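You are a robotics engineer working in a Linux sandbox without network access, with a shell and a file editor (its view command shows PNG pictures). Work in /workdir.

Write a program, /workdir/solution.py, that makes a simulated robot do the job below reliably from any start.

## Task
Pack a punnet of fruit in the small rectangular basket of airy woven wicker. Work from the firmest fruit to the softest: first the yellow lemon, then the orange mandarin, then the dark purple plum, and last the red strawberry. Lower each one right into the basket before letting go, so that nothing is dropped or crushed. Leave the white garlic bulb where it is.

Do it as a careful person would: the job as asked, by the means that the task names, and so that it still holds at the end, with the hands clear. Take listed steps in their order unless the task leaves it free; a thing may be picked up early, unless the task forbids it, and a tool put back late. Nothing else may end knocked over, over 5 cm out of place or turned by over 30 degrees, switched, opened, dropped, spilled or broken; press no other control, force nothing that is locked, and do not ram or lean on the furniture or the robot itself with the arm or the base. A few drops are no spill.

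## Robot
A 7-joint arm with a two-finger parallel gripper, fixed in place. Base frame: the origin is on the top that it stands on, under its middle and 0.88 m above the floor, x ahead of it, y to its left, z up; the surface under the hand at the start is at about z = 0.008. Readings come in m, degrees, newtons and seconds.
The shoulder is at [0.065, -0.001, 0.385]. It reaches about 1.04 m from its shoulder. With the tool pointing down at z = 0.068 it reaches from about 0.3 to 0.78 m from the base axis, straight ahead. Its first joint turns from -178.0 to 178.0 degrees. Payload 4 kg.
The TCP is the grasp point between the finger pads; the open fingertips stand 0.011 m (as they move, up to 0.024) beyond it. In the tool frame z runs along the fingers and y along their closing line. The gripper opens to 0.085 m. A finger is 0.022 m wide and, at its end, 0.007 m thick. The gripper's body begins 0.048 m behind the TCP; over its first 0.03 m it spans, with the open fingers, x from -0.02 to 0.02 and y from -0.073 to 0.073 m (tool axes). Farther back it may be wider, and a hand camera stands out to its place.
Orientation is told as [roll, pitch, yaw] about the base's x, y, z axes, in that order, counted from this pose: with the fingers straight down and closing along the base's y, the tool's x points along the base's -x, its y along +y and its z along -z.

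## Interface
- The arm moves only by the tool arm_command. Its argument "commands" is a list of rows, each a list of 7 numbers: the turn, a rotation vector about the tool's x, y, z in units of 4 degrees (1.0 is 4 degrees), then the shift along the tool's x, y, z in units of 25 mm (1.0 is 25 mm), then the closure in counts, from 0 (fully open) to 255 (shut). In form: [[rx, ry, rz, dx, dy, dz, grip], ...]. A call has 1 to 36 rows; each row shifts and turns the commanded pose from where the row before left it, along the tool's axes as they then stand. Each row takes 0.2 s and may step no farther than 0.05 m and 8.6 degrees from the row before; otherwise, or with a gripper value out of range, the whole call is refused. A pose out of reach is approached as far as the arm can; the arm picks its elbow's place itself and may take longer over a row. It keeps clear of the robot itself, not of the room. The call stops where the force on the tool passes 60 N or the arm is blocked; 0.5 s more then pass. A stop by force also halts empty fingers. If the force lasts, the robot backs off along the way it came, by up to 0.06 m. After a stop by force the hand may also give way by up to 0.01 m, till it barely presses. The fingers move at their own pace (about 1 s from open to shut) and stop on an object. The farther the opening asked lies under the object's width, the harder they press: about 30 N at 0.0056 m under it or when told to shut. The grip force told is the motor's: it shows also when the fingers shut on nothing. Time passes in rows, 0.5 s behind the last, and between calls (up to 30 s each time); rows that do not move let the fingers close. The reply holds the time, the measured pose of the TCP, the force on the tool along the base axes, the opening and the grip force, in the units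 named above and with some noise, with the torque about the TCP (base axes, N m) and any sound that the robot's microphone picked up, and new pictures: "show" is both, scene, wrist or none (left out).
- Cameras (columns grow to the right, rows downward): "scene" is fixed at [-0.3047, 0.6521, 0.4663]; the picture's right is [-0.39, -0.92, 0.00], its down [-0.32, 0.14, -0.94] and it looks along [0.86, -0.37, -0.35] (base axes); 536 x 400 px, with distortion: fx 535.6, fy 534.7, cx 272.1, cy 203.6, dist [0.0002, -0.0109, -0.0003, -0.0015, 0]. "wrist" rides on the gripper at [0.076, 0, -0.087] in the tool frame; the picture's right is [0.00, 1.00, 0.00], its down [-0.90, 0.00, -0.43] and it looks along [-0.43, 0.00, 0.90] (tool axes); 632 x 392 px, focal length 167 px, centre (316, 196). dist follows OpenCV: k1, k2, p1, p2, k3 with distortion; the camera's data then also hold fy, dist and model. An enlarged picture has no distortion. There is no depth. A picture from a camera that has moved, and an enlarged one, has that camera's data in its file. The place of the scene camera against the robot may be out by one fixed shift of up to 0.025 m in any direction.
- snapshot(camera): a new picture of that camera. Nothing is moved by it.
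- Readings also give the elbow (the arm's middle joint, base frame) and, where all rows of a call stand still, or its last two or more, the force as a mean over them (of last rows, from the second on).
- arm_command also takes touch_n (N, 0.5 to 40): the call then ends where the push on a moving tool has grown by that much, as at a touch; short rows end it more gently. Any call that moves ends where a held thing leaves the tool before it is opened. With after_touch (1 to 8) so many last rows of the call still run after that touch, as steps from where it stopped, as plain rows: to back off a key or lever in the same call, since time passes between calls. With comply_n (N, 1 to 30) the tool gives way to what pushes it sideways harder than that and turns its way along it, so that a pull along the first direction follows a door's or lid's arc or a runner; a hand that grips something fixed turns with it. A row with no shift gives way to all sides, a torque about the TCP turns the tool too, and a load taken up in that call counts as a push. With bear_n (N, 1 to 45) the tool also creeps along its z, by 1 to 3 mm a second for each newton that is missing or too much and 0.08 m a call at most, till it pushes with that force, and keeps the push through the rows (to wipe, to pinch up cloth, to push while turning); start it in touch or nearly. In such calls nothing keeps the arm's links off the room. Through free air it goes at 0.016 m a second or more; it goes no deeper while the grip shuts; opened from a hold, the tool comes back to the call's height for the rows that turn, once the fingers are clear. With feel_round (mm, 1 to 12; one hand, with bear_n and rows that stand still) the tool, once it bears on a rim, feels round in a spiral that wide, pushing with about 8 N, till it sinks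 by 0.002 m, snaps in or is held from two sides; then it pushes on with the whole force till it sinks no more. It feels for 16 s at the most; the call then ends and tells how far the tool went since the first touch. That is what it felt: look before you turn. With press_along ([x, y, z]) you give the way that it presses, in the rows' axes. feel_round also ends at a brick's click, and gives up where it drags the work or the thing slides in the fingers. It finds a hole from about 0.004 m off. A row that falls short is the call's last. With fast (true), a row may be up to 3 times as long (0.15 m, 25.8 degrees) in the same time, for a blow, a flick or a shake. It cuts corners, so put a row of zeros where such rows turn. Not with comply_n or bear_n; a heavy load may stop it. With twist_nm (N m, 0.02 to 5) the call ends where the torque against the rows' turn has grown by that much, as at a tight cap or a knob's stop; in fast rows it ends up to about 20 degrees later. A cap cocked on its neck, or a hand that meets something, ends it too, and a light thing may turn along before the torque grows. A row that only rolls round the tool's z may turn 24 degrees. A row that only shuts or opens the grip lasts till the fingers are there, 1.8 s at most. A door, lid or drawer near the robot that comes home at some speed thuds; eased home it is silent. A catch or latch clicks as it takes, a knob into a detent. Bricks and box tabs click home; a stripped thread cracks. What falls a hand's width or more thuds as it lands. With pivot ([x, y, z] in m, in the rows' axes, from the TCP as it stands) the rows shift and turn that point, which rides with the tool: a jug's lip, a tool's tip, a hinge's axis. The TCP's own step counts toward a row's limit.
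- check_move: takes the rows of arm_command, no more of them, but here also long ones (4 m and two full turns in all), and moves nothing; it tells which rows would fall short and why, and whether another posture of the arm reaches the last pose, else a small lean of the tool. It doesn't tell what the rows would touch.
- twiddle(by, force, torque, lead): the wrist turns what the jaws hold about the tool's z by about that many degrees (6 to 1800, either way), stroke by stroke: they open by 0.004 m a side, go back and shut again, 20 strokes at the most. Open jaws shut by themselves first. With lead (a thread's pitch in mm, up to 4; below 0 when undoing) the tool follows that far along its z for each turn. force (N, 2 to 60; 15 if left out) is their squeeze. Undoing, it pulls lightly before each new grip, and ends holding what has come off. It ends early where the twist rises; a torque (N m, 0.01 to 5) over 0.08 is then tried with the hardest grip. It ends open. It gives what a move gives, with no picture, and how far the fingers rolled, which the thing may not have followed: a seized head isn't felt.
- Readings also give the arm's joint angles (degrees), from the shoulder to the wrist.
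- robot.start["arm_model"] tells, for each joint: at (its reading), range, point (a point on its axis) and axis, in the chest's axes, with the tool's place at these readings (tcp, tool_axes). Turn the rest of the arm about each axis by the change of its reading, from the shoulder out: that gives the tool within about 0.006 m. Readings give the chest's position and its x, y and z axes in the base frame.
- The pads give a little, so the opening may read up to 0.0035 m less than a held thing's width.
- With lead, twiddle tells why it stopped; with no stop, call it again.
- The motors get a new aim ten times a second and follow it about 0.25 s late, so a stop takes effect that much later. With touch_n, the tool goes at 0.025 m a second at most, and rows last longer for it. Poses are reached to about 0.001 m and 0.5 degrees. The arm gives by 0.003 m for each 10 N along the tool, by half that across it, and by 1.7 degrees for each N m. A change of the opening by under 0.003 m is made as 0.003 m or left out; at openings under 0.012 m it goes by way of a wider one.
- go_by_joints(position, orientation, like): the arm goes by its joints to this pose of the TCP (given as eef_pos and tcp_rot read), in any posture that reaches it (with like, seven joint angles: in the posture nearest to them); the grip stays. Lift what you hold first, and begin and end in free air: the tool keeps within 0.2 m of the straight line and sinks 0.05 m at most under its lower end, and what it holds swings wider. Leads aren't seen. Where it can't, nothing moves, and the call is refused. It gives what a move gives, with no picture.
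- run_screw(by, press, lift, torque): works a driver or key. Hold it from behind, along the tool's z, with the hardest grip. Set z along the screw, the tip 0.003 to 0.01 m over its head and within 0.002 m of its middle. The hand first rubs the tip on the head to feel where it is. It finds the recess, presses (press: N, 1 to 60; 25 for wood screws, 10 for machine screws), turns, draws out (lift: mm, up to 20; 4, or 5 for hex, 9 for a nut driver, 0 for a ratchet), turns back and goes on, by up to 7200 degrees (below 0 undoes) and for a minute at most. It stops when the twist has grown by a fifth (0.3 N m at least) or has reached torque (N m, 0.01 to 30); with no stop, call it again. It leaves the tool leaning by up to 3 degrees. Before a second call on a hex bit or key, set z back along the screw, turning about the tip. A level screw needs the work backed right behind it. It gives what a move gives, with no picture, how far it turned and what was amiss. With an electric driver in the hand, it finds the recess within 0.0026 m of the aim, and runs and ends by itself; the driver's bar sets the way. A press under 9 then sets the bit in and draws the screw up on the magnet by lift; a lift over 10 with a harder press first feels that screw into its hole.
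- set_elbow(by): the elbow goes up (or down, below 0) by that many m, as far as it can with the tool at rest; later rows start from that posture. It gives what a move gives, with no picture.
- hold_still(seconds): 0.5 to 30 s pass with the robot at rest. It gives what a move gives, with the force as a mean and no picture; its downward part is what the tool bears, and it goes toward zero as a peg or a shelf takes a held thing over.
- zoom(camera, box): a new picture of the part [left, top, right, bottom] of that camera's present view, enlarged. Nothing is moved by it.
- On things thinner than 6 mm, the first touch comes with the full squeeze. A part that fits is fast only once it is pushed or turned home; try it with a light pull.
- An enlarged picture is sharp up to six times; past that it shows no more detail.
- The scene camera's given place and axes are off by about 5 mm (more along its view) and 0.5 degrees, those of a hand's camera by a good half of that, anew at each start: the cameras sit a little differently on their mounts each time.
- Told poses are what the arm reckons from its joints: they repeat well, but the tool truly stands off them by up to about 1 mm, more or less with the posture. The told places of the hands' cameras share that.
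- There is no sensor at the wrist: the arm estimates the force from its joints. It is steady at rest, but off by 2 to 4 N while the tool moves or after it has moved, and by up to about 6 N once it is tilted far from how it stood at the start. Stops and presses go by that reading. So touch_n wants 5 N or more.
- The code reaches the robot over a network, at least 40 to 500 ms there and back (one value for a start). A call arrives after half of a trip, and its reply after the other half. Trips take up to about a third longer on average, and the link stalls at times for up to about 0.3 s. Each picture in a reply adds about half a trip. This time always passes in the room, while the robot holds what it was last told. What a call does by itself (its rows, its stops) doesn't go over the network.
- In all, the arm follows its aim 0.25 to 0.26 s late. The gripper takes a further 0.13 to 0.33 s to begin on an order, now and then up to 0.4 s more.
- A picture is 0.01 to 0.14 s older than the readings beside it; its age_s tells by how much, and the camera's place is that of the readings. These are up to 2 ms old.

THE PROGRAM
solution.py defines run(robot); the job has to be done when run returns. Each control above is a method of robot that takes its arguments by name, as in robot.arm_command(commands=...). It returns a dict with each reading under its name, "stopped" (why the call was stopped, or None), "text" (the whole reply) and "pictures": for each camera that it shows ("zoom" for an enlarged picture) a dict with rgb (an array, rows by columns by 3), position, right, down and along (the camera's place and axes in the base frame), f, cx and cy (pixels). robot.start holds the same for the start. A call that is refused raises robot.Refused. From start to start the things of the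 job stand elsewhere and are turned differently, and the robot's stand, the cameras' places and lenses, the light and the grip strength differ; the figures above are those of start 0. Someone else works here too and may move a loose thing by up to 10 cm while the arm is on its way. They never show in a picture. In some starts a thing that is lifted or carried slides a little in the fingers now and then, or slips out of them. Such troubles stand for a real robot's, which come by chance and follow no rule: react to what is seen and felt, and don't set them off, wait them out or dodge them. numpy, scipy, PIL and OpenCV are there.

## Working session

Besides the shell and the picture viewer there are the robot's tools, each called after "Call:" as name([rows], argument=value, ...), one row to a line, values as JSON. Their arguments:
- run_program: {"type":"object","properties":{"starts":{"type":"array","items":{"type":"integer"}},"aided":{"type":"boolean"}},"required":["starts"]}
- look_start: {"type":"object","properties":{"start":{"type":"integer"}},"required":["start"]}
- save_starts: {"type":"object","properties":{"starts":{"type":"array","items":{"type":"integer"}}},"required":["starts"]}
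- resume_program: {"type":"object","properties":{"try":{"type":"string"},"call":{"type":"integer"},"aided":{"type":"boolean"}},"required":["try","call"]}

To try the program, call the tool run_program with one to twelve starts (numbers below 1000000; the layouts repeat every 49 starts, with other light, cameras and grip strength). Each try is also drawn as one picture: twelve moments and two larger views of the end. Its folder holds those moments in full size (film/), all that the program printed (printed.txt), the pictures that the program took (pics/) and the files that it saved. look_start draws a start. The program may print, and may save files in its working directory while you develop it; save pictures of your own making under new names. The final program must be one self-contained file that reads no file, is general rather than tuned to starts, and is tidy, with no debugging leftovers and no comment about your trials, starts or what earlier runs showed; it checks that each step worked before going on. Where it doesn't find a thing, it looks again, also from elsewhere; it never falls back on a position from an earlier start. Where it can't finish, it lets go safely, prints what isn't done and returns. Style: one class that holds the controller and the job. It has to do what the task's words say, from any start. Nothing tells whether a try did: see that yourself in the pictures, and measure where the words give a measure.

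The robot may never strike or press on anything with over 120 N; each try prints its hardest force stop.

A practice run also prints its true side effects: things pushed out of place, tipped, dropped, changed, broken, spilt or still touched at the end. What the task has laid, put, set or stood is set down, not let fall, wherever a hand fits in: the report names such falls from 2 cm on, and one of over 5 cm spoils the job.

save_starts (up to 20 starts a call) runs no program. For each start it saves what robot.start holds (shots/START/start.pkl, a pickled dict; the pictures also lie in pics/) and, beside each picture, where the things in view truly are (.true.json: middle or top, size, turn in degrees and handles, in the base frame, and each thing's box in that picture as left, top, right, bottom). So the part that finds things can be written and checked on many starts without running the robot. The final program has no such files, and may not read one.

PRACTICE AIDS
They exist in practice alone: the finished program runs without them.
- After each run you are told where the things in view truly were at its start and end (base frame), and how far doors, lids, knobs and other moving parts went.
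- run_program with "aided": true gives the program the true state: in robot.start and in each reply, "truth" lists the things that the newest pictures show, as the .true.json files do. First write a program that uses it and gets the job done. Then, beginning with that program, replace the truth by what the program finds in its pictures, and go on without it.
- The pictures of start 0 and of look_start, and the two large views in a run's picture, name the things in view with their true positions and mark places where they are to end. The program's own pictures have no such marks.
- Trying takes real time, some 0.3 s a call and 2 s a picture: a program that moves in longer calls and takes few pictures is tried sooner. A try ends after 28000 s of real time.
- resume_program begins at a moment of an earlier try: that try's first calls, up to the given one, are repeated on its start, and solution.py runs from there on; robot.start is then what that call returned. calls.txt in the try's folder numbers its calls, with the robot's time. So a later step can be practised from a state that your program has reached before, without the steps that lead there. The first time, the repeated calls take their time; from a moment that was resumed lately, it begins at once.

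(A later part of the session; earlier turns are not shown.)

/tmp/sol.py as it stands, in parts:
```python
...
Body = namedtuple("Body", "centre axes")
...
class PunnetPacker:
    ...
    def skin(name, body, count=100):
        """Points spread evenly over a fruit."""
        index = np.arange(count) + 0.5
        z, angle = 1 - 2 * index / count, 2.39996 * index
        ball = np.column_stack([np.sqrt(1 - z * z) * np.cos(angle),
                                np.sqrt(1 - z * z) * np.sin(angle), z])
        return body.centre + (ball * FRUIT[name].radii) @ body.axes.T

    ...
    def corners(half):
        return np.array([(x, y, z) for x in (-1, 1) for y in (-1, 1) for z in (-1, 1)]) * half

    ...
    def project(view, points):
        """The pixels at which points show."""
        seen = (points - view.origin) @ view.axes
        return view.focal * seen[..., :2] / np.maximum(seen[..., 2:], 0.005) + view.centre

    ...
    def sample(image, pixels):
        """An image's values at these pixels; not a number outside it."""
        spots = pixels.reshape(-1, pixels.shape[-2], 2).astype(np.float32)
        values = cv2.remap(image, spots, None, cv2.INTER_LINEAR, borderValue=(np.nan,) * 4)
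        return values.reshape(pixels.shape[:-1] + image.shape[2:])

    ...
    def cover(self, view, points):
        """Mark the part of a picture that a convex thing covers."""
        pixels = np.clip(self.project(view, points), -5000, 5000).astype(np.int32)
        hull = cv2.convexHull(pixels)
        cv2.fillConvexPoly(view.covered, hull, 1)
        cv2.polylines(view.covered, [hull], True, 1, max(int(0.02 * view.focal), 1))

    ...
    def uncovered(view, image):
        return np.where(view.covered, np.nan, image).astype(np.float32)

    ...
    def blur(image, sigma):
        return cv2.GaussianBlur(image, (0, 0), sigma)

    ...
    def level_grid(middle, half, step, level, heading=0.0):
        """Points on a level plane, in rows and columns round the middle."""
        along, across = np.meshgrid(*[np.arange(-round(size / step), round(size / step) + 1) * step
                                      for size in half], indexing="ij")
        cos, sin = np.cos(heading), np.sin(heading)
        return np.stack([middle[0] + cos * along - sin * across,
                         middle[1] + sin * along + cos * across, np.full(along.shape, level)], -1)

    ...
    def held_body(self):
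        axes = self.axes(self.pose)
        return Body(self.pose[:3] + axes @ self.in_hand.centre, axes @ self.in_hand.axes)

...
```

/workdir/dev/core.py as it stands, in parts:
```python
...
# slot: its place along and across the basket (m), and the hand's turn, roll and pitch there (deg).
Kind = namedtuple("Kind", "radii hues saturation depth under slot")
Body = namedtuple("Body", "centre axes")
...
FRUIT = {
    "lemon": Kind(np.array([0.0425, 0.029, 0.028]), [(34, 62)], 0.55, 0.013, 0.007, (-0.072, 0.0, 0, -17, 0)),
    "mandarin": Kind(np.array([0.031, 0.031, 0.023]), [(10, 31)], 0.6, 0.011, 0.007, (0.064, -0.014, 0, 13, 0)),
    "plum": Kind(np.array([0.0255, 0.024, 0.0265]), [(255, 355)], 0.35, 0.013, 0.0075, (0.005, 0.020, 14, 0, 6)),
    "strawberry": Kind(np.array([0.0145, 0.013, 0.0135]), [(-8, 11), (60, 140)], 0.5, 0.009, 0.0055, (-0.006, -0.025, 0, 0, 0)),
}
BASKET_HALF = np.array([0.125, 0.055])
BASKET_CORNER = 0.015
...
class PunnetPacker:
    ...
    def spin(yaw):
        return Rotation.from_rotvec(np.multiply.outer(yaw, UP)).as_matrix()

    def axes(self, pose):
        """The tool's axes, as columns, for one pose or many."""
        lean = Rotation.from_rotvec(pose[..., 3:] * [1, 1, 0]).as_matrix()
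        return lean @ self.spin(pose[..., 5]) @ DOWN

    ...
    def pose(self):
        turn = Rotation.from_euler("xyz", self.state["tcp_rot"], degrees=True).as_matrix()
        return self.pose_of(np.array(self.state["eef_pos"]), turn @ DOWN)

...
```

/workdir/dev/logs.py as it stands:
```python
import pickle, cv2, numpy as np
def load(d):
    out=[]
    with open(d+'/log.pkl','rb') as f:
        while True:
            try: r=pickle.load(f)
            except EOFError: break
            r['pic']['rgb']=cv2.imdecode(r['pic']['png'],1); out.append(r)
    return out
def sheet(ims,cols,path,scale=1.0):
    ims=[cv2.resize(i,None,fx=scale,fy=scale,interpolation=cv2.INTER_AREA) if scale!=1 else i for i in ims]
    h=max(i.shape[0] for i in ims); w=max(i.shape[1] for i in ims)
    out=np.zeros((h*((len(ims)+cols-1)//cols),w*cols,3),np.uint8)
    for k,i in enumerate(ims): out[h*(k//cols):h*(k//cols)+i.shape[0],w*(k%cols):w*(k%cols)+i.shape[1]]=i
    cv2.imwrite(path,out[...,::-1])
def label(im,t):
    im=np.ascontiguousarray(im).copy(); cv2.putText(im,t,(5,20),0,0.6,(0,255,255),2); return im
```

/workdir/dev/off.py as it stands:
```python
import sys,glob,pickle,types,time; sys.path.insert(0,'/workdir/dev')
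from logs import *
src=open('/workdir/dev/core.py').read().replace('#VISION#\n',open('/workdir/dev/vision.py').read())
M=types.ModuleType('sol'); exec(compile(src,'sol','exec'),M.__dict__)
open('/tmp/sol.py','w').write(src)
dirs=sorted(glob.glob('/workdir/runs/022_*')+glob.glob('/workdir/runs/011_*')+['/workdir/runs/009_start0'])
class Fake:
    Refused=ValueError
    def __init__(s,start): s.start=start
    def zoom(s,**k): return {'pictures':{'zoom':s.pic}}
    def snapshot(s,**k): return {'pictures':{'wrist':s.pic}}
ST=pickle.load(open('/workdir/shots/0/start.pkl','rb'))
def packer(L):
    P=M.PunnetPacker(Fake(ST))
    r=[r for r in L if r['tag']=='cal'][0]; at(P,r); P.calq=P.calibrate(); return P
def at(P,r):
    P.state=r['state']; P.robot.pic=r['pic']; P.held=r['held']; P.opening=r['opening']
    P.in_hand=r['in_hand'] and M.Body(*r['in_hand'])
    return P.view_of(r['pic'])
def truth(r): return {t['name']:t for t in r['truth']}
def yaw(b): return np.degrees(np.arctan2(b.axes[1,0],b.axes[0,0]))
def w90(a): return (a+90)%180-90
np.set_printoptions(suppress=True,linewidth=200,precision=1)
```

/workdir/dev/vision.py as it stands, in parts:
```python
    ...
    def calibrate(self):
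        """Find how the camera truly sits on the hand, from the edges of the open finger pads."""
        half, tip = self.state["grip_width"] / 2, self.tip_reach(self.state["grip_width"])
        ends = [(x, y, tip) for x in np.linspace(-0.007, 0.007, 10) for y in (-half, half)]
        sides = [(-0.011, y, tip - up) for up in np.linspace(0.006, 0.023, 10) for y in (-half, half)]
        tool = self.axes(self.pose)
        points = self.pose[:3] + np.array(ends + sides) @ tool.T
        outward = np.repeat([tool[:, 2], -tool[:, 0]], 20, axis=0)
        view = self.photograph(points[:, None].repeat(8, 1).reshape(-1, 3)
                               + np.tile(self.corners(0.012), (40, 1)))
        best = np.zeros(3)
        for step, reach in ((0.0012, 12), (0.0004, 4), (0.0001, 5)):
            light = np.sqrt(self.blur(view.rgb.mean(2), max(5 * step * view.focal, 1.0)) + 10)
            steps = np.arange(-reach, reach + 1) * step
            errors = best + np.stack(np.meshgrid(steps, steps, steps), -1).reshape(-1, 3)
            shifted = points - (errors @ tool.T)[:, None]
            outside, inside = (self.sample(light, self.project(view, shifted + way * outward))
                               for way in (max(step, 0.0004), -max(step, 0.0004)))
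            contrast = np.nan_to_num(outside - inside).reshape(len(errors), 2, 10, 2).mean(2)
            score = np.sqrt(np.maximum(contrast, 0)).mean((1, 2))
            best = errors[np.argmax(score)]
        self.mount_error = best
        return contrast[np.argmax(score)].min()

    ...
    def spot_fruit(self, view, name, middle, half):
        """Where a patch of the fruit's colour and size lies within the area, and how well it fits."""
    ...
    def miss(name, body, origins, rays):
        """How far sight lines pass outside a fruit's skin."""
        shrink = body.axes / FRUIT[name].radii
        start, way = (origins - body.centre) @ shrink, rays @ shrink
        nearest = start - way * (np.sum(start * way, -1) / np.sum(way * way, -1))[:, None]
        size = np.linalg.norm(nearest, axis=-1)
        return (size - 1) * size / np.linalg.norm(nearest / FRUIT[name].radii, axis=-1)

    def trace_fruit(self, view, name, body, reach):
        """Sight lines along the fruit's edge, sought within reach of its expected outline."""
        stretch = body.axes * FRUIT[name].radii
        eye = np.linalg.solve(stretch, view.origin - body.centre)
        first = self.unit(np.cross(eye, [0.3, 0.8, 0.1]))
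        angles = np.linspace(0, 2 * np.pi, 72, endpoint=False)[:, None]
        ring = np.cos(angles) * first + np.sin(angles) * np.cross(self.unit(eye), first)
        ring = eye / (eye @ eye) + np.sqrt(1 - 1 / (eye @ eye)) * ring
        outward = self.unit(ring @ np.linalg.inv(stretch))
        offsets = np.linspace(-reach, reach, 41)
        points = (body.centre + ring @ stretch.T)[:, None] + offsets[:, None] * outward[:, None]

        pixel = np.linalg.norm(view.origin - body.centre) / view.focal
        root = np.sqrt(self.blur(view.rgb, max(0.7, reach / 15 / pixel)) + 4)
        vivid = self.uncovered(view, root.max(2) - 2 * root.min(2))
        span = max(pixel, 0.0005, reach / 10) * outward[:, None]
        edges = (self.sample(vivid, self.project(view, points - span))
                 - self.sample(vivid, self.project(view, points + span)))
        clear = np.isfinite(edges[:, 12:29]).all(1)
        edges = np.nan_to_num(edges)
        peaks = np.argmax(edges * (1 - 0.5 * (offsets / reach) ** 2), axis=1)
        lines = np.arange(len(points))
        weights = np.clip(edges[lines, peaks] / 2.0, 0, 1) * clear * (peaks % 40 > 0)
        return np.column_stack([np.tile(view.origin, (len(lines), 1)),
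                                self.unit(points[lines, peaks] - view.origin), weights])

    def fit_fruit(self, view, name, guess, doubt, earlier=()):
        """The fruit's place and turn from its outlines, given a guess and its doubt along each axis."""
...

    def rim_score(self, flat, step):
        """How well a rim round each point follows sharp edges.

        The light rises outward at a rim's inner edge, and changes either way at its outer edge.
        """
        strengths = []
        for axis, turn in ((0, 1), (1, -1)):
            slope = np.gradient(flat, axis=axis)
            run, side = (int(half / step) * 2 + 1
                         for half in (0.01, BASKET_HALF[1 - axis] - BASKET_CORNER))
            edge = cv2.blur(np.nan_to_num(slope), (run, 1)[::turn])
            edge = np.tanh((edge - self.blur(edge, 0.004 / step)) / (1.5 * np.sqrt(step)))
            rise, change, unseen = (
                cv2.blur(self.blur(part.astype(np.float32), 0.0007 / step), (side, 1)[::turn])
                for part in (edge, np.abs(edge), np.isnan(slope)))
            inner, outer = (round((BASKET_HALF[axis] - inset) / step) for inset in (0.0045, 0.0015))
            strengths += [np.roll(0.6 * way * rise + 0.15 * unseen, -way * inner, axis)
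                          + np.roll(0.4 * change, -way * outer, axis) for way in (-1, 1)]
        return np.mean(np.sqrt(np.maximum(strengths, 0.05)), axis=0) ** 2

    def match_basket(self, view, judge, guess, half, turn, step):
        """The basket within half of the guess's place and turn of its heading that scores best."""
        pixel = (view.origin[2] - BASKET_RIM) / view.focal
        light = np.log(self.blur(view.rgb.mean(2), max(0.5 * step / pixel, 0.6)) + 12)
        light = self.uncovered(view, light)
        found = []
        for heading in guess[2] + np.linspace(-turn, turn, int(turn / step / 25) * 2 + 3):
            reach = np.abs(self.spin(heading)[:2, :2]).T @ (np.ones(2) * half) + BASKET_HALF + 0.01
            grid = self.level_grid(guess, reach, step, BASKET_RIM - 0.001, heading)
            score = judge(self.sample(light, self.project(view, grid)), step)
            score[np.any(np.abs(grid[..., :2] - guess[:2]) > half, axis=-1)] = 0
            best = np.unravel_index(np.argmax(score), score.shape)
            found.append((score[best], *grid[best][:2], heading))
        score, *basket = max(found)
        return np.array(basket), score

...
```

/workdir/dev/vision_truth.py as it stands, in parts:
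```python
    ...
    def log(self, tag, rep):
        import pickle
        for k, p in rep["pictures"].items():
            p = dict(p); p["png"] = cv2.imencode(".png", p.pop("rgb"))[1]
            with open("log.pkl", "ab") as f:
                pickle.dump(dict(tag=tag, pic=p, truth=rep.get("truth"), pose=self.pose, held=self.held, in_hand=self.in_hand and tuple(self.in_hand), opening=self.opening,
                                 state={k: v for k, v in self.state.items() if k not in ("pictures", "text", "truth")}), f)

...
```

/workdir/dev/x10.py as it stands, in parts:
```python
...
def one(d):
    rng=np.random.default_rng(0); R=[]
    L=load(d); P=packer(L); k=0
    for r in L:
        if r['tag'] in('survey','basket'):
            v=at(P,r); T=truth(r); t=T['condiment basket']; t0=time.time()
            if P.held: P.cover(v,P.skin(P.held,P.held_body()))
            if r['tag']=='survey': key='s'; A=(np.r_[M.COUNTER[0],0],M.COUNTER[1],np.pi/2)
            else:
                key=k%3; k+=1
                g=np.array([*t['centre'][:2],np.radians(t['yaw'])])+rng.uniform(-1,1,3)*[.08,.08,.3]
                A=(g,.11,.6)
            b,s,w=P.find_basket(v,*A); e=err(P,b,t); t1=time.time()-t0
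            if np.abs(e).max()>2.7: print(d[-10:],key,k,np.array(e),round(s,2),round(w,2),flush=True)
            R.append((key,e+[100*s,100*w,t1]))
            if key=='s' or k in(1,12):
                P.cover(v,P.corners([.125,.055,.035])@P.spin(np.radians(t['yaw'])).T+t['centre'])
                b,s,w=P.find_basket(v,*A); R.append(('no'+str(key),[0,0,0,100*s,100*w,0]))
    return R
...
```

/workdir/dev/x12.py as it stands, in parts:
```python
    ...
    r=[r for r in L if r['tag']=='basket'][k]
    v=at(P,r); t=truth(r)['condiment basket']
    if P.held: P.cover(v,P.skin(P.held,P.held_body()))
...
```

View /workdir/pics/m.png

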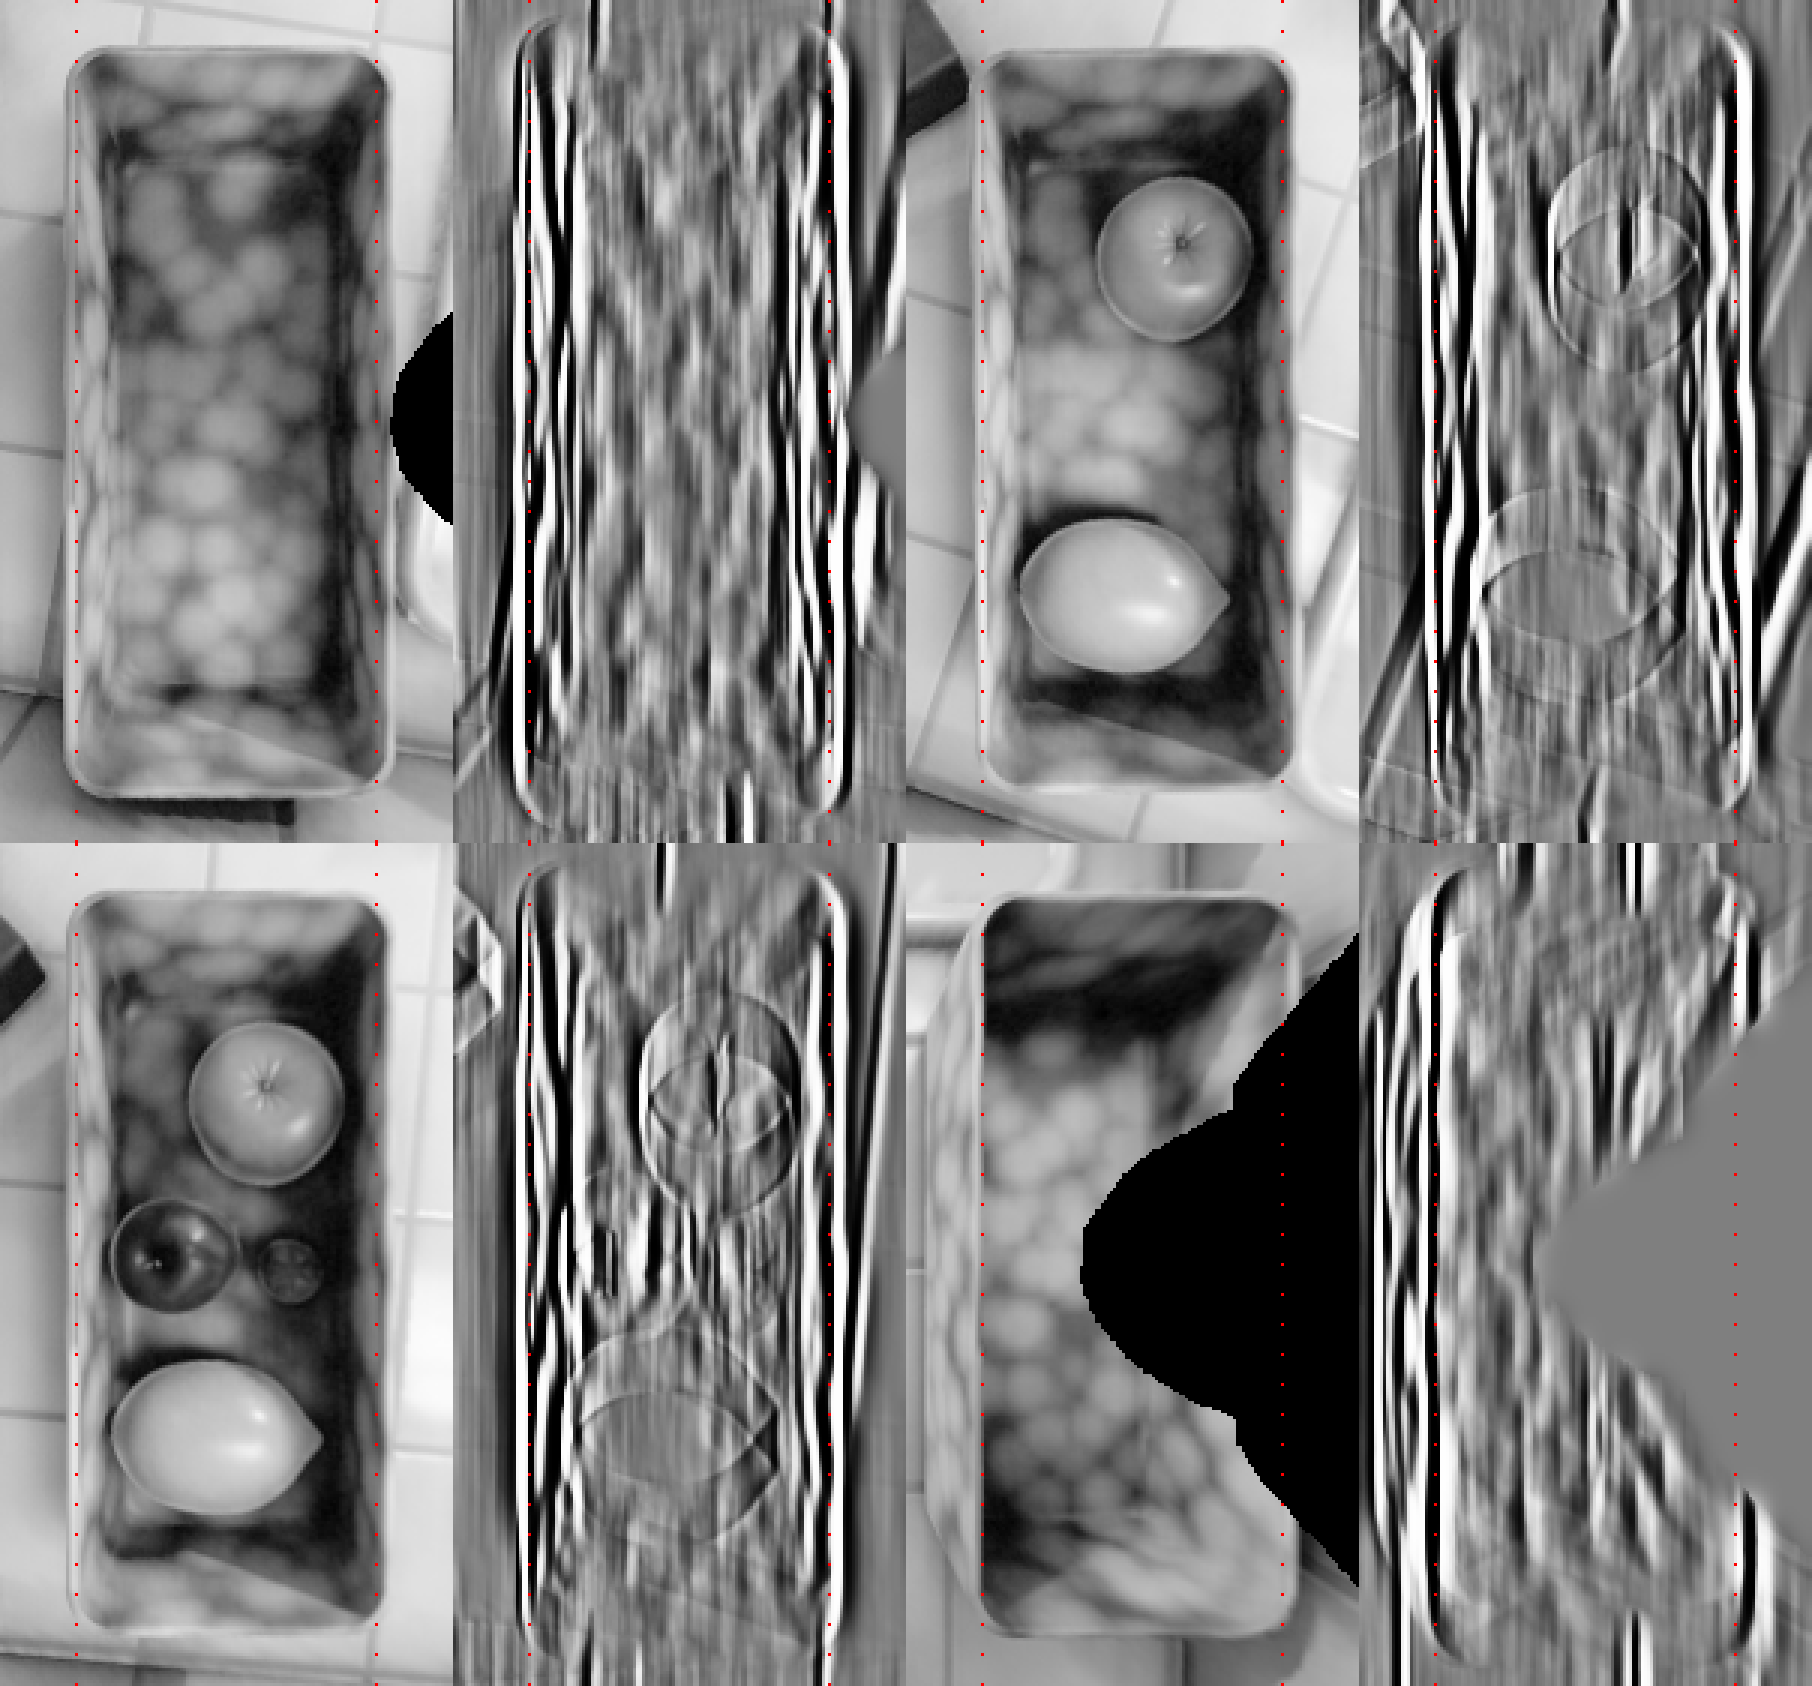

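```bash
cd /workdir; cat > dev/x13.py <<'E'
from off import *
import os
step=.001
if not os.path.exists('/tmp/flats.pkl'):
    F=[]
    for d in dirs:
        L=load(d); P=packer(L); k=0
        for r in L:
            if r['tag'] in('survey','basket'):
                v=at(P,r); t=truth(r)['condiment basket']
                if P.held: P.cover(v,P.skin(P.held,P.held_body()))
                key='s' if r['tag']=='survey' else k%3; k+=r['tag']=='basket'
                pixel=(v.origin[2]-.07)/v.focal
                light=P.uncovered(v,np.log(P.blur(v.rgb.mean(2),max(.5*step/pixel,.6))+12))
                F.append((key,P.sample(light,P.project(v,P.level_grid(t['centre'],[.19,.12],step,.069,np.radians(t['yaw']))))))
    pickle.dump(F,open('/tmp/flats.pkl','wb'))
F=pickle.load(open('/tmp/flats.pkl','rb'))
H=np.array([.125,.055]); blur=lambda a,s: cv2.GaussianBlur(a.astype(np.float32),(0,0),s)
def feats(flat,run,sat):
    out=[]
    for axis,turn in((0,1),(1,-1)):
        slope=np.gradient(flat,axis=axis); side=int((H[1-axis]-.015)/step)*2+1
        e=np.tanh(cv2.blur(np.nan_to_num(slope),(run,1)[::turn])/sat)
        out.append([cv2.blur(blur(p,.7),(side,1)[::turn]) for p in(e,np.abs(e),np.isnan(slope))])
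    return out
def score(f,w):
    S=[]
    for axis in(0,1):
        rise,ch,un=f[axis]; h=round(H[axis]/step)
        for way in(-1,1):
            def g(a,o):
                c=[190,120]; c[axis]+=way*(h+o); return a[c[0]-50:c[0]+51,c[1]-50:c[1]+51]
            S.append(w[0]*way*g(rise,-4)+w[1]*np.abs(g(rise,-4))+w[2]*np.abs(g(rise,-2))+w[3]*g(ch,-3)+w[4]*g(ch,4)+w[5]*g(un,-3)+w[6]*way*g(rise,-2)+w[7]*g(ch,-1))
    return np.mean(np.sqrt(np.maximum(S,w[8])),0)**2
yy,xx=np.mgrid[-50:51,-50:51]; near=(np.abs(yy)<=3)&(np.abs(xx)<=3)
def margins(FF,w):
    out=[]
    for f in FF:
        s=score(f,w); out.append(s[near].max()/s[~near].max())
    return np.array(out)
keys=np.array([str(k) for k,_ in F])
def rep(m): return ' '.join(f"{k}: min {m[keys==k].min():.2f} p10 {np.percentile(m[keys==k],10):.2f} bad {(m[keys==k]<1).sum()}" for k in 's012')
for run,sat in((21,.05),(21,.1),(41,.1),(21,.2),(41,.2)):
    FF=[feats(f,run,sat) for _,f in F]
    for w in ([0,0,0,1,0,.3,0,0,.01],[.5,0,0,1,-.3,.3,0,0,.05],[.3,.3,.3,.3,-.3,.2,.2,0,.05],[.5,0,.5,.3,0,.2,0,0,.05]):
        print(run,sat,w,rep(margins(FF,w)))
E
time OMP_NUM_THREADS=1 python3 -W ignore dev/x13.py
```

```text
21 0.05 [0, 0, 0, 1, 0, 0.3, 0, 0, 0.01] s: min 0.84 p10 0.85 bad 10 0: min 1.02 p10 1.05 bad 0 1: min 1.01 p10 1.04 bad 0 2: min 1.03 p10 1.05 bad 0
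21 0.05 [0.5, 0, 0, 1, -0.3, 0.3, 0, 0, 0.05] s: min 0.81 p10 0.83 bad 8 0: min 0.98 p10 1.01 bad 4 1: min 0.94 p10 1.00 bad 8 2: min 0.98 p10 1.00 bad 8
21 0.05 [0.3, 0.3, 0.3, 0.3, -0.3, 0.2, 0.2, 0, 0.05] s: min 0.74 p10 0.76 bad 10 0: min 0.86 p10 0.89 bad 54 1: min 0.74 p10 0.85 bad 46 2: min 0.83 p10 0.86 bad 49
21 0.05 [0.5, 0, 0.5, 0.3, 0, 0.2, 0, 0, 0.05] s: min 0.76 p10 0.77 bad 11 0: min 0.96 p10 1.01 bad 5 1: min 0.92 p10 0.98 bad 12 2: min 0.97 p10 1.01 bad 4
21 0.1 [0, 0, 0, 1, 0, 0.3, 0, 0, 0.01] s: min 0.95 p10 0.98 bad 9 0: min 1.04 p10 1.08 bad 0 1: min 1.01 p10 1.08 bad 0 2: min 1.06 p10 1.10 bad 0
21 0.1 [0.5, 0, 0, 1, -0.3, 0.3, 0, 0, 0.05] s: min 0.96 p10 0.98 bad 4 0: min 1.04 p10 1.09 bad 0 1: min 0.94 p10 1.03 bad 4 2: min 1.05 p10 1.09 bad 0
21 0.1 [0.3, 0.3, 0.3, 0.3, -0.3, 0.2, 0.2, 0, 0.05] s: min 0.89 p10 0.92 bad 8 0: min 0.96 p10 1.01 bad 4 1: min 0.80 p10 0.89 bad 17 2: min 0.95 p10 0.99 bad 15
21 0.1 [0.5, 0, 0.5, 0.3, 0, 0.2, 0, 0, 0.05] s: min 0.90 p10 0.92 bad 8 0: min 1.06 p10 1.09 bad 0 1: min 0.97 p10 1.04 bad 5 2: min 1.03 p10 1.12 bad 0
41 0.1 [0, 0, 0, 1, 0, 0.3, 0, 0, 0.01] s: min 0.93 p10 0.97 bad 6 0: min 1.06 p10 1.10 bad 0 1: min 1.02 p10 1.08 bad 0 2: min 1.06 p10 1.10 bad 0
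41 0.1 [0.5, 0, 0, 1, -0.3, 0.3, 0, 0, 0.05] s: min 0.96 p10 0.98 bad 3 0: min 1.03 p10 1.07 bad 0 1: min 0.96 p10 1.04 bad 3 2: min 1.01 p10 1.07 bad 0
41 0.1 [0.3, 0.3, 0.3, 0.3, -0.3, 0.2, 0.2, 0, 0.05] s: min 0.89 p10 0.91 bad 8 0: min 0.94 p10 0.99 bad 10 1: min 0.81 p10 0.89 bad 16 2: min 0.91 p10 0.95 bad 28
41 0.1 [0.5, 0, 0.5, 0.3, 0, 0.2, 0, 0, 0.05] s: min 0.89 p10 0.91 bad 9 0: min 1.05 p10 1.09 bad 0 1: min 0.99 p10 1.04 bad 2 2: min 1.02 p10 1.09 bad 0
21 0.2 [0, 0, 0, 1, 0, 0.3, 0, 0, 0.01] s: min 0.97 p10 0.99 bad 3 0: min 1.02 p10 1.12 bad 0 1: min 1.02 p10 1.08 bad 0 2: min 1.06 p10 1.12 bad 0
21 0.2 [0.5, 0, 0, 1, -0.3, 0.3, 0, 0, 0.05] s: min 0.98 p10 1.06 bad 2 0: min 1.09 p10 1.14 bad 0 1: min 0.96 p10 1.07 bad 1 2: min 1.08 p10 1.16 bad 0
21 0.2 [0.3, 0.3, 0.3, 0.3, -0.3, 0.2, 0.2, 0, 0.05] s: min 0.98 p10 1.04 bad 2 0: min 1.04 p10 1.14 bad 0 1: min 0.84 p10 0.96 bad 12 2: min 1.04 p10 1.15 bad 0
21 0.2 [0.5, 0, 0.5, 0.3, 0, 0.2, 0, 0, 0.05] s: min 0.98 p10 1.01 bad 2 0: min 1.10 p10 1.23 bad 0 1: min 0.97 p10 1.07 bad 3 2: min 1.07 p10 1.23 bad 0
41 0.2 [0, 0, 0, 1, 0, 0.3, 0, 0, 0.01] s: min 0.93 p10 0.99 bad 4 0: min 1.03 p10 1.12 bad 0 1: min 1.01 p10 1.07 bad 0 2: min 1.07 p10 1.11 bad 0
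41 0.2 [0.5, 0, 0, 1, -0.3, 0.3, 0, 0, 0.05] s: min 0.96 p10 1.04 bad 1 0: min 1.10 p10 1.14 bad 0 1: min 0.97 p10 1.07 bad 1 2: min 1.08 p10 1.16 bad 0
41 0.2 [0.3, 0.3, 0.3, 0.3, -0.3, 0.2, 0.2, 0, 0.05] s: min 0.96 p10 1.02 bad 2 0: min 1.01 p10 1.12 bad 0 1: min 0.86 p10 0.96 bad 11 2: min 1.01 p10 1.12 bad 0
41 0.2 [0.5, 0, 0.5, 0.3, 0, 0.2, 0, 0, 0.05] s: min 0.95 p10 0.97 bad 3 0: min 1.09 p10 1.22 bad 0 1: min 0.98 p10 1.08 bad 3 2: min 1.06 p10 1.20 bad 0
real	0m12.482s
user	0m11.351s
sys	0m1.178s
```

```bash
cd /workdir; python3 - <<'E'
s=open('dev/x13.py').read()
s=s[:s.index('for run,sat in')]
s=s.replace("s=score(f,w); out.append(s[near].max()/s[~near].max())","s=score(f,w).astype(np.float32); pk=s>=cv2.dilate(s,np.ones((3,3))); out.append((s*pk)[near].max()/(s*pk)[~near].max())")
s+='''
rng=np.random.default_rng(0)
for run,sat in((31,.2),(31,.4)):
    FF=[feats(f,run,sat) for _,f in F]
    w=np.array([.4,0,.2,.7,-.2,.15,0,0,.02]); 
    def obj(w):
        m=margins(FF,w); return (np.exp(-(m-1)/.06)*np.where(keys=='1',.4,1)).mean(),m
    b,m=obj(w); print(run,sat,rep(m))
    for it in range(250):
        w2=w+rng.normal(size=9)*np.array([.15]*4+[.1,.04,.1,.1,.01])*(rng.random(9)<.4); w2[8]=max(w2[8],.001)
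        b2,m2=obj(w2)
        if b2<b: b,m,w=b2,m2,w2
    print(run,sat,w.round(2).tolist(),rep(m),flush=True)
'''
open('dev/x14.py','w').write(s)
E
time OMP_NUM_THREADS=1 python3 -W ignore dev/x14.py
```

```text
31 0.2 s: min 0.00 p10 1.04 bad 2 0: min 1.11 p10 1.23 bad 0 1: min 0.98 p10 1.11 bad 2 2: min 1.06 p10 1.21 bad 0
31 0.2 [0.04, 0.0, 0.16, 0.65, -0.33, 0.27, 0.03, 0.27, 0.02] s: min 1.00 p10 1.08 bad 0 0: min 1.22 p10 1.30 bad 0 1: min 1.00 p10 1.10 bad 1 2: min 1.18 p10 1.27 bad 0
31 0.4 s: min 0.00 p10 1.03 bad 2 0: min 1.10 p10 1.34 bad 0 1: min 0.96 p10 1.08 bad 2 2: min 1.06 p10 1.31 bad 0
31 0.4 [0.23, -0.37, -0.14, 1.3, -0.33, 0.09, 0.21, 0.29, 0.02] s: min 1.00 p10 1.07 bad 0 0: min 1.22 p10 1.34 bad 0 1: min 0.94 p10 1.10 bad 1 2: min 1.22 p10 1.32 bad 0
real	0m57.414s
user	0m55.950s
sys	0m1.040s
```

```bash
cd /workdir; python3 - <<'E'
s=open('dev/vision.py').read()
a=s.index('    def rim_score'); b=s.index('    def match_basket')
s=s[:a]+'''    def rim_score(self, flat, step):
        """How well a rim round each point follows long edges with a plain band outside them."""
        strengths = []
        for axis, turn in ((0, 1), (1, -1)):
            slope = np.gradient(flat, axis=axis)
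            run, side = (int(half / step) * 2 + 1
                         for half in (0.015, BASKET_HALF[1 - axis] - BASKET_CORNER))
            edge = np.tanh(np.abs(cv2.blur(np.nan_to_num(slope), (run, 1)[::turn])) / (200 * step))
            edge, unseen = (cv2.blur(self.blur(part, 0.001 / step), (side, 1)[::turn])
                            for part in (edge, np.isnan(slope).astype(np.float32)))
            rim, beyond = (round((BASKET_HALF[axis] + out) / step) for out in (-0.003, 0.004))
            strengths += [np.roll(edge + 0.2 * unseen, way * rim, axis)
                          - 0.3 * np.roll(edge, way * beyond, axis) for way in (-1, 1)]
        return np.mean(np.sqrt(np.maximum(strengths, 0.02)), axis=0) ** 2

'''+s[b:]
s=s.replace('''        shrink = body.axes / FRUIT[name].radii''','''        shrink = body.axes / FRUIT[name].outline''').replace('nearest / FRUIT[name].radii','nearest / FRUIT[name].outline').replace('stretch = body.axes * FRUIT[name].radii','stretch = body.axes * FRUIT[name].outline')
s=s.replace("self.mount_error = best\n","self.mount_error = best+[0,0,.001]\n")
open('dev/vision.py','w').write(s)
s=open('dev/core.py').read()
s=s.replace('"radii hues','"radii outline hues')
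s=s.replace('0.028]), [(34','0.028]), np.array([0.0385, 0.0278, 0.027]), [(34').replace('0.023]), [(10','0.023]), np.array([0.0305, 0.0305, 0.0275]), [(10').replace('0.0265]), [(255','0.0265]), np.array([0.0247, 0.0232, 0.0275]), [(255').replace('0.0135]), [(-8','0.0135]), np.array([0.0136, 0.0125, 0.0142]), [(-8')
open('dev/core.py','w').write(s)
E
time OMP_NUM_THREADS=1 python3 dev/x10.py | tail -30
cat > dev/x7.py <<'E'
from off import *
import collections
E=collections.defaultdict(list)
for d in dirs:
    L=load(d); P=packer(L); k=0
    for r in L:
        tag,_,name=r['tag'].partition(':')
        if tag.startswith('fruit'):
            v=at(P,r); T=truth(r); t=T[name]
            if tag=='fruit0': S=[]
            b,s=P.spot_fruit(v,name,np.array(t['centre'])+.004,np.array([.1,.1]))
            if S and np.linalg.norm(b.centre-prev.centre)<.009: b=b._replace(axes=prev.axes)
            else: S=[]
            b1,o,q=P.fit_fruit(v,name,b,np.array([.02,.02,.0003]),S)
            b,o,q=P.fit_fruit(v,name,b,np.array([.02,.02,.01]),S); S.append(o); prev=b
            e=(b.centre-t['centre'])*1000@P.spin(P.pose[5]); e1=(b1.centre-t['centre'])*1000@P.spin(P.pose[5])
            E[tag,name].append([*e,*e1[:2],w90(yaw(b1)-t['yaw']),100*q])
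        if tag in('hold0','hold'):
            v=at(P,r); t=truth(r).get(name)
            if tag=='hold0': n=0
            n+=1
            if n>3: continue
            b,o,q=P.fit_fruit(v,name,P.held_body(),np.full(3,.004)); A=P.axes(P.pose)
            e=(b.centre-t['centre'])*1000@A
            if tag=='hold0': e0=e
            E[f'hold{n}',name].append([*(e-e0*(n>1)),100*q])
for k in sorted(E,key=lambda k:k[::-1]):
    a=np.array(E[k]); print(*k,'mean',a.mean(0),'sd',a.std(0),'min',a.min(0),'max',a.max(0))
E
python3 dev/x7.py
```

```text
009_start0 s 0 [-2.7  1.1  0.4] 0.34 0.53
011_start3 1 5 [ 0.  -7.8  1.3] 0.4 0.4
022_start6 1 5 [ 0.3 12.7  2. ] 0.45 0.4
022_start2 s 0 [-1.8 -2.9  0.1] 0.35 0.54
s 19 mean [-0.5 -0.1  0.  40.9 51.9  0.7] sd [1.3 1.4 0.3 5.5 3.1 0.1] min [-2.7 -2.9 -0.7 30.5 47.   0.6] max [ 1.5  2.   0.6 51.2 55.4  0.8]
nos 19 mean [ 0.   0.   0.  23.  36.7  0. ] sd [0.  0.  0.  0.9 0.4 0. ] min [ 0.   0.   0.  21.4 36.   0. ] max [ 0.   0.   0.  25.1 37.7  0. ]
0 76 mean [-0.   0.7  0.1 60.1 53.   0.3] sd [1.4 0.8 0.3 4.4 4.3 0. ] min [-2.4 -1.  -0.5 52.2 44.1  0.3] max [ 2.4  2.4  0.9 68.3 57.8  0.4]
no0 19 mean [ 0.   0.   0.  24.5 30.7  0. ] sd [0.  0.  0.  2.4 0.4 0. ] min [ 0.   0.   0.  20.4 30.2  0. ] max [ 0.   0.   0.  29.4 31.7  0. ]
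1 76 mean [ 0.   0.3  0.2 51.9 44.1  0.3] sd [1.4 2.1 0.5 5.4 4.3 0. ] min [-2.6 -7.8 -0.7 37.7 40.2  0.3] max [ 2.4 12.7  2.  64.7 55.2  0.4]
2 76 mean [ 0.   0.7  0.2 62.2 54.3  0.3] sd [1.4 0.9 0.3 3.7 2.7 0. ] min [-2.2 -1.3 -0.6 55.3 49.   0.3] max [ 2.5  2.3  0.9 69.1 58.2  0.4]
no2 19 mean [ 0.   0.   0.  25.9 30.6  0. ] sd [0.  0.  0.  2.8 0.4 0. ] min [ 0.   0.   0.  19.5 30.2  0. ] max [ 0.   0.   0.  30.9 31.5  0. ]
fruit0 lemon mean [ 0.3 -0.2 -3.6 -0.8 -0.2 -1.1 98.3] sd [2.  0.6 2.9 2.8 0.6 0.6 2.5] min [-2.3 -1.3 -6.8 -3.6 -1.5 -1.9 93.1] max [  3.8   1.1   1.9   4.    1.1   0.2 100. ]
fruit1 lemon mean [-0.4 -0.1 -1.6 -0.9 -0.2 -1.3 98.1] sd [1.8 0.5 2.8 2.8 0.5 0.5 2.9] min [-2.6 -1.3 -4.7 -3.7 -1.4 -2.1 93.3] max [  2.9   1.    3.3   3.9   0.8  -0.4 100. ]
fruit2 lemon mean [-0.8 -0.1 -0.6 -1.  -0.1 -1.1 89.4] sd [ 1.7  0.5  2.2  2.5  0.5  0.6 11.2] min [-2.7 -1.4 -3.  -3.5 -1.4 -1.9 71.3] max [  2.7   0.8   3.2   3.3   0.7   0.6 100. ]
hold1 lemon mean [-0.2 -0.1  1.5 64.6] sd [ 1.   0.6  2.3 10. ] min [-2.1 -1.9 -2.6 47.8] max [ 1.4  1.1  3.9 75. ]
hold2 lemon mean [ 0.5 -0.  -0.3 65.2] sd [0.5 0.5 0.5 9.4] min [-0.2 -0.8 -1.3 48.1] max [ 1.7  1.5  0.7 75. ]
hold3 lemon mean [ 0.2 -0.3 -0.1 64.3] sd [0.6 0.6 0.6 9.8] min [-0.4 -1.  -1.3 45.8] max [ 1.3  1.2  1.  75. ]
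fruit0 mandarin mean [ 1.3 -0.  -2.1  0.7 -0.  10.7 99.3] sd [ 1.5  0.8  2.1  0.8  0.8 50.2  1.6] min [ -2.   -1.3  -5.5  -1.2  -1.3 -75.8  93.1] max [  3.2   2.3   1.7   2.2   2.3  85.6 100. ]
fruit1 mandarin mean [ 0.6 -0.  -0.6  0.4 -0.  10.7 97.8] sd [ 1.4  0.7  1.4  0.9  0.7 50.2  3.7] min [ -2.2  -1.3  -3.   -1.4  -1.3 -75.8  88.1] max [  2.5   2.    1.2   2.2   2.   85.6 100. ]
fruit2 mandarin mean [ 0.4 -0.  -0.5  0.2 -0.  10.7 93.3] sd [ 1.1  0.7  0.9  1.   0.7 50.2  5.9] min [ -1.5  -1.2  -2.   -2.2  -1.2 -75.8  80.5] max [  1.9   1.8   0.8   1.8   1.8  85.6 100. ]
hold1 mandarin mean [ 0.7  0.1  0.4 67.7] sd [0.9 0.7 0.7 2.8] min [-1.6 -1.2 -1.  58.3] max [ 1.9  1.7  1.8 70.8]
hold2 mandarin mean [ 0.3 -0.2 -0.3 67.5] sd [0.6 0.6 0.5 2.9] min [-0.8 -1.3 -1.6 56.9] max [ 1.8  1.4  0.6 69.4]
hold3 mandarin mean [-0.2  0.4  0.6 67.2] sd [0.7 0.7 0.7 3.5] min [-1.2 -0.9 -0.9 54.2] max [ 1.5  1.5  1.8 69.4]
fruit0 plum mean [ 0.9 -0.1 -2.6  0.3 -0.1 -8.8 99.2] sd [ 1.7  0.8  4.9  0.8  0.8 11.6  1.5] min [ -1.9  -1.6 -11.   -1.1  -1.7 -28.8  93.5] max [  3.9   1.5   5.6   2.1   1.5  13.6 100. ]
fruit1 plum mean [ -0.   -0.1  -0.6   0.1  -0.  -10.2  97.7] sd [ 1.3  0.7  3.4  0.8  0.7 12.2  1.9] min [ -2.3  -1.5  -5.7  -1.1  -1.7 -30.6  93.8] max [  2.    1.4   5.    1.9   1.4  12.  100. ]
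fruit2 plum mean [ -0.3  -0.   -0.2  -0.2  -0.  -12.   93.8] sd [ 0.8  0.7  1.8  0.6  0.7 12.6  5.2] min [ -2.   -1.5  -2.9  -1.1  -1.6 -32.9  82.3] max [  1.1   1.3   3.1   0.8   1.3   8.9 100. ]
hold1 plum mean [ 0.4  0.1  0.8 63. ] sd [1.5 0.6 1.8 3.2] min [-2.3 -1.1 -2.1 56.8] max [ 3.1  1.   4.  70.5]
hold2 plum mean [ 0.7 -0.3 -0.7 63.6] sd [0.5 0.6 0.8 2.9] min [-0.1 -1.6 -2.1 57.7] max [ 1.9  0.8  1.1 69.4]
hold3 plum mean [ 0.5 -0.3 -0.5 61. ] sd [0.8 0.7 0.9 3.1] min [-0.8 -2.1 -1.9 55.6] max [ 1.7  0.9  2.  66.6]
fruit0 strawberry mean [  1.2   0.2  -2.6   0.1   0.2  -9.6 100. ] sd [1.5 0.8 2.5 0.7 0.8 7.  0. ] min [ -1.4  -1.2  -7.3  -1.4  -1.2 -23.4 100. ] max [  4.9   1.6   2.5   1.    1.5   2.7 100. ]
fruit1 strawberry mean [ 0.4  0.2 -0.7 -0.1  0.2 -9.5 97.2] sd [1.1 0.7 1.7 0.7 0.7 7.1 6.8] min [ -1.8  -1.   -4.5  -1.4  -1.  -22.8  69.4] max [  2.4   1.3   2.5   1.1   1.3   2.6 100. ]
fruit2 strawberry mean [ 0.2  0.1 -0.3 -0.2  0.1 -9.6 98.4] sd [1.  0.7 1.4 0.6 0.6 8.  2.4] min [ -2.   -0.9  -3.1  -1.3  -0.9 -23.6  93.1] max [  1.8   1.2   2.2   1.1   1.2   4.9 100. ]
hold1 strawberry mean [-0.5  0.1  0.4 56.3] sd [0.8 0.6 0.8 3.1] min [-2.5 -0.9 -1.  51.4] max [ 0.5  1.8  1.5 62.5]
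hold2 strawberry mean [ 0.5 -0.3 -0.2 57.1] sd [0.7 0.5 0.6 2.9] min [-0.6 -1.4 -1.1 50. ] max [ 1.7  0.7  1.4 62.5]
hold3 strawberry mean [ 0.5 -0.1 -0.  54.8] sd [0.9 0.5 1.3 5.2] min [-1.1 -1.1 -2.5 42.5] max [ 2.1  1.   2.8 62.2]
real	1m4.203s
user	2m0.339s
sys	0m0.764s
```

```bash
cd /workdir; cat > dev/x15.py <<'E'
from off import *
import collections
E=collections.defaultdict(list)
for d in dirs:
    L=load(d); P=packer(L); k=0; packed=[]
    for r in L:
        tag,_,name=r['tag'].partition(':')
        if tag.startswith('fruit') and name in('plum','strawberry','mandarin'):
            v=at(P,r); T=truth(r); t=T[name]
            if tag=='fruit0': S=[]
            b=M.Body(np.array([*t['centre'][:2],.008+M.FRUIT[name].radii[2]]),P.spin(np.radians(t['yaw'])))
            b,o,q=P.fit_fruit(v,name,b,np.array([.02,.02,.0003]),S); S.append(o)
            A=P.axes(P.pose); ray=o[:,3:6]; near=o[:,:3]+ray*((b.centre-o[:,:3])*ray).sum(1)[:,None]
            y=((near-b.centre)@A[:,1])[o[:,6]>.5]; y=np.sort(y)
            phi=abs(w90(np.degrees(np.arctan2(A[1,1],A[0,1]))-t['yaw']+10))
            if tag!='fruit0': E[tag,name].append((phi,1000*(y[-2]-y[1])))
        if tag=='hold0': packed.append(name)
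        if tag=='basket':
            v=at(P,r); T=truth(r); t=T['condiment basket']; P.basket=np.array([*t['centre'][:2],np.radians(t['yaw'])])
            if P.held: P.cover(v,P.skin(P.held,P.held_body()))
            key=k%3; k+=1
            if key==1: continue
            w=v._replace(covered=np.zeros_like(v.covered)); P.cover(w,P.corners([.118,.048,0])@P.spin(P.basket[2]).T+[*P.basket[:2],.069])
            v.covered[w.covered==0]=1
            for n in M.FRUIT:
                if n==P.held: continue
                b,s=P.spot_fruit(v,n,P.basket,np.array([.13,.13]))
                b.centre[2]=.004+M.FRUIT[n].radii[2]
                b,o,q=P.fit_fruit(v,n,b,np.array([.01,.01,.0003]))
                if n in packed and n in T:
                    e=(b.centre-T[n]['centre'])*1000@P.spin(P.basket[2]); E[f'in{key}',n].append([*e[:2],100*s,100*q])
                    if np.abs(e).max()>5: print(d[-10:],k,n,e,round(s,2),round(q,2))
                else: E['not',n].append([100*s,100*q])
for k in sorted(E,key=lambda k:k[::-1]):
    a=np.array(E[k])
    if k[0].startswith('fruit'): print(*k,' '.join(f'{p:.0f}:{w:.1f}' for p,w in sorted(E[k])))
    else: print(*k,'mean',a.mean(0),'sd',a.std(0),'min',a.min(0),'max',a.max(0))
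E
python3 dev/x15.py
```

```text
in0 lemon mean [-0.2 -0.2 86.4 90.8] sd [0.9 2.3 5.5 8.8] min [-2.5 -3.7 75.1 69.8] max [ 1.   3.3 95.4 98.6]
in2 lemon mean [-0.2 -0.3 86.9 91. ] sd [0.9 2.2 5.8 8.8] min [-2.6 -3.8 75.1 69.5] max [ 1.   3.4 95.9 98.2]
fruit1 mandarin 6:59.3 10:59.9 10:59.8 15:59.4 33:58.6 36:60.0 38:60.0 39:58.9 40:58.3 52:60.3 57:58.6 59:60.3 60:59.2 66:60.3 66:58.8 78:59.5 81:60.6 82:60.1 87:60.0
fruit2 mandarin 6:58.6 10:59.2 10:58.8 15:59.3 33:58.3 36:59.0 38:58.4 39:58.1 40:58.6 52:59.1 57:58.2 59:58.5 61:58.9 66:59.7 66:57.9 78:58.3 81:60.2 83:58.8 87:59.0
in0 mandarin mean [ 0.2  0.4 73.9 88.5] sd [ 0.9  0.8  9.1 14.8] min [-1.2 -1.1 56.  60.9] max [  1.8   1.8  84.5 100. ]
in2 mandarin mean [ 0.2  0.4 72.6 89.2] sd [ 0.9  0.8  8.9 14.8] min [-1.3 -1.  55.  61.2] max [  2.1   2.2  82.7 100. ]
not mandarin mean [2.9 9.6] sd [4.1 7.2] min [0. 0.] max [18.7 30.9]
fruit1 plum 1:49.1 3:49.4 20:49.0 33:49.6 57:47.8 66:47.0 75:46.4 76:45.6 77:46.1 78:46.3 79:46.4 79:46.9 80:45.9 80:46.1 82:46.0 82:45.7 83:46.5 85:46.3 87:46.3
fruit2 plum 1:48.6 3:48.7 20:48.4 33:48.8 57:47.0 66:46.2 75:46.8 76:46.2 77:46.4 78:45.7 79:45.9 79:46.7 80:45.9 80:46.2 82:46.6 82:46.4 83:46.4 85:45.9 87:46.1
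in0 plum mean [-0.  -0.  65.2 82. ] sd [ 0.8  1.7  5.9 13.7] min [-1.6 -3.5 56.1 59.6] max [ 1.8  3.6 76.9 99.7]
in2 plum mean [ 0.  -0.  65.3 82. ] sd [ 0.9  1.7  5.5 14.5] min [-1.8 -3.7 54.6 49.8] max [ 1.9  3.5 76.3 99.9]
not plum mean [0.  5.3] sd [ 0.1 11.3] min [0. 0.] max [ 0.5 37.5]
fruit1 strawberry 6:27.3 7:27.2 10:27.0 10:27.3 18:27.0 20:26.7 24:26.8 39:26.4 41:26.7 43:26.1 45:25.7 50:26.1 51:25.8 58:26.0 59:25.7 69:25.3 69:25.3 84:14.0 86:24.8 88:24.6
fruit2 strawberry 6:27.4 7:27.6 10:27.1 10:27.4 19:27.3 20:27.0 24:26.9 39:26.6 41:26.7 43:26.5 45:26.1 50:26.2 51:25.9 58:26.1 59:25.9 69:25.1 70:25.2 86:24.8 88:24.9
in2 strawberry mean [ 0.2  0.6 57.7 69.4] sd [ 0.8  1.1  7.1 13.4] min [-1.5 -1.7 44.6 51.8] max [ 1.9  2.5 68.3 96.1]
not strawberry mean [ 9.6 22. ] sd [12.7 20.3] min [0. 0.] max [48.3 65.5]
```

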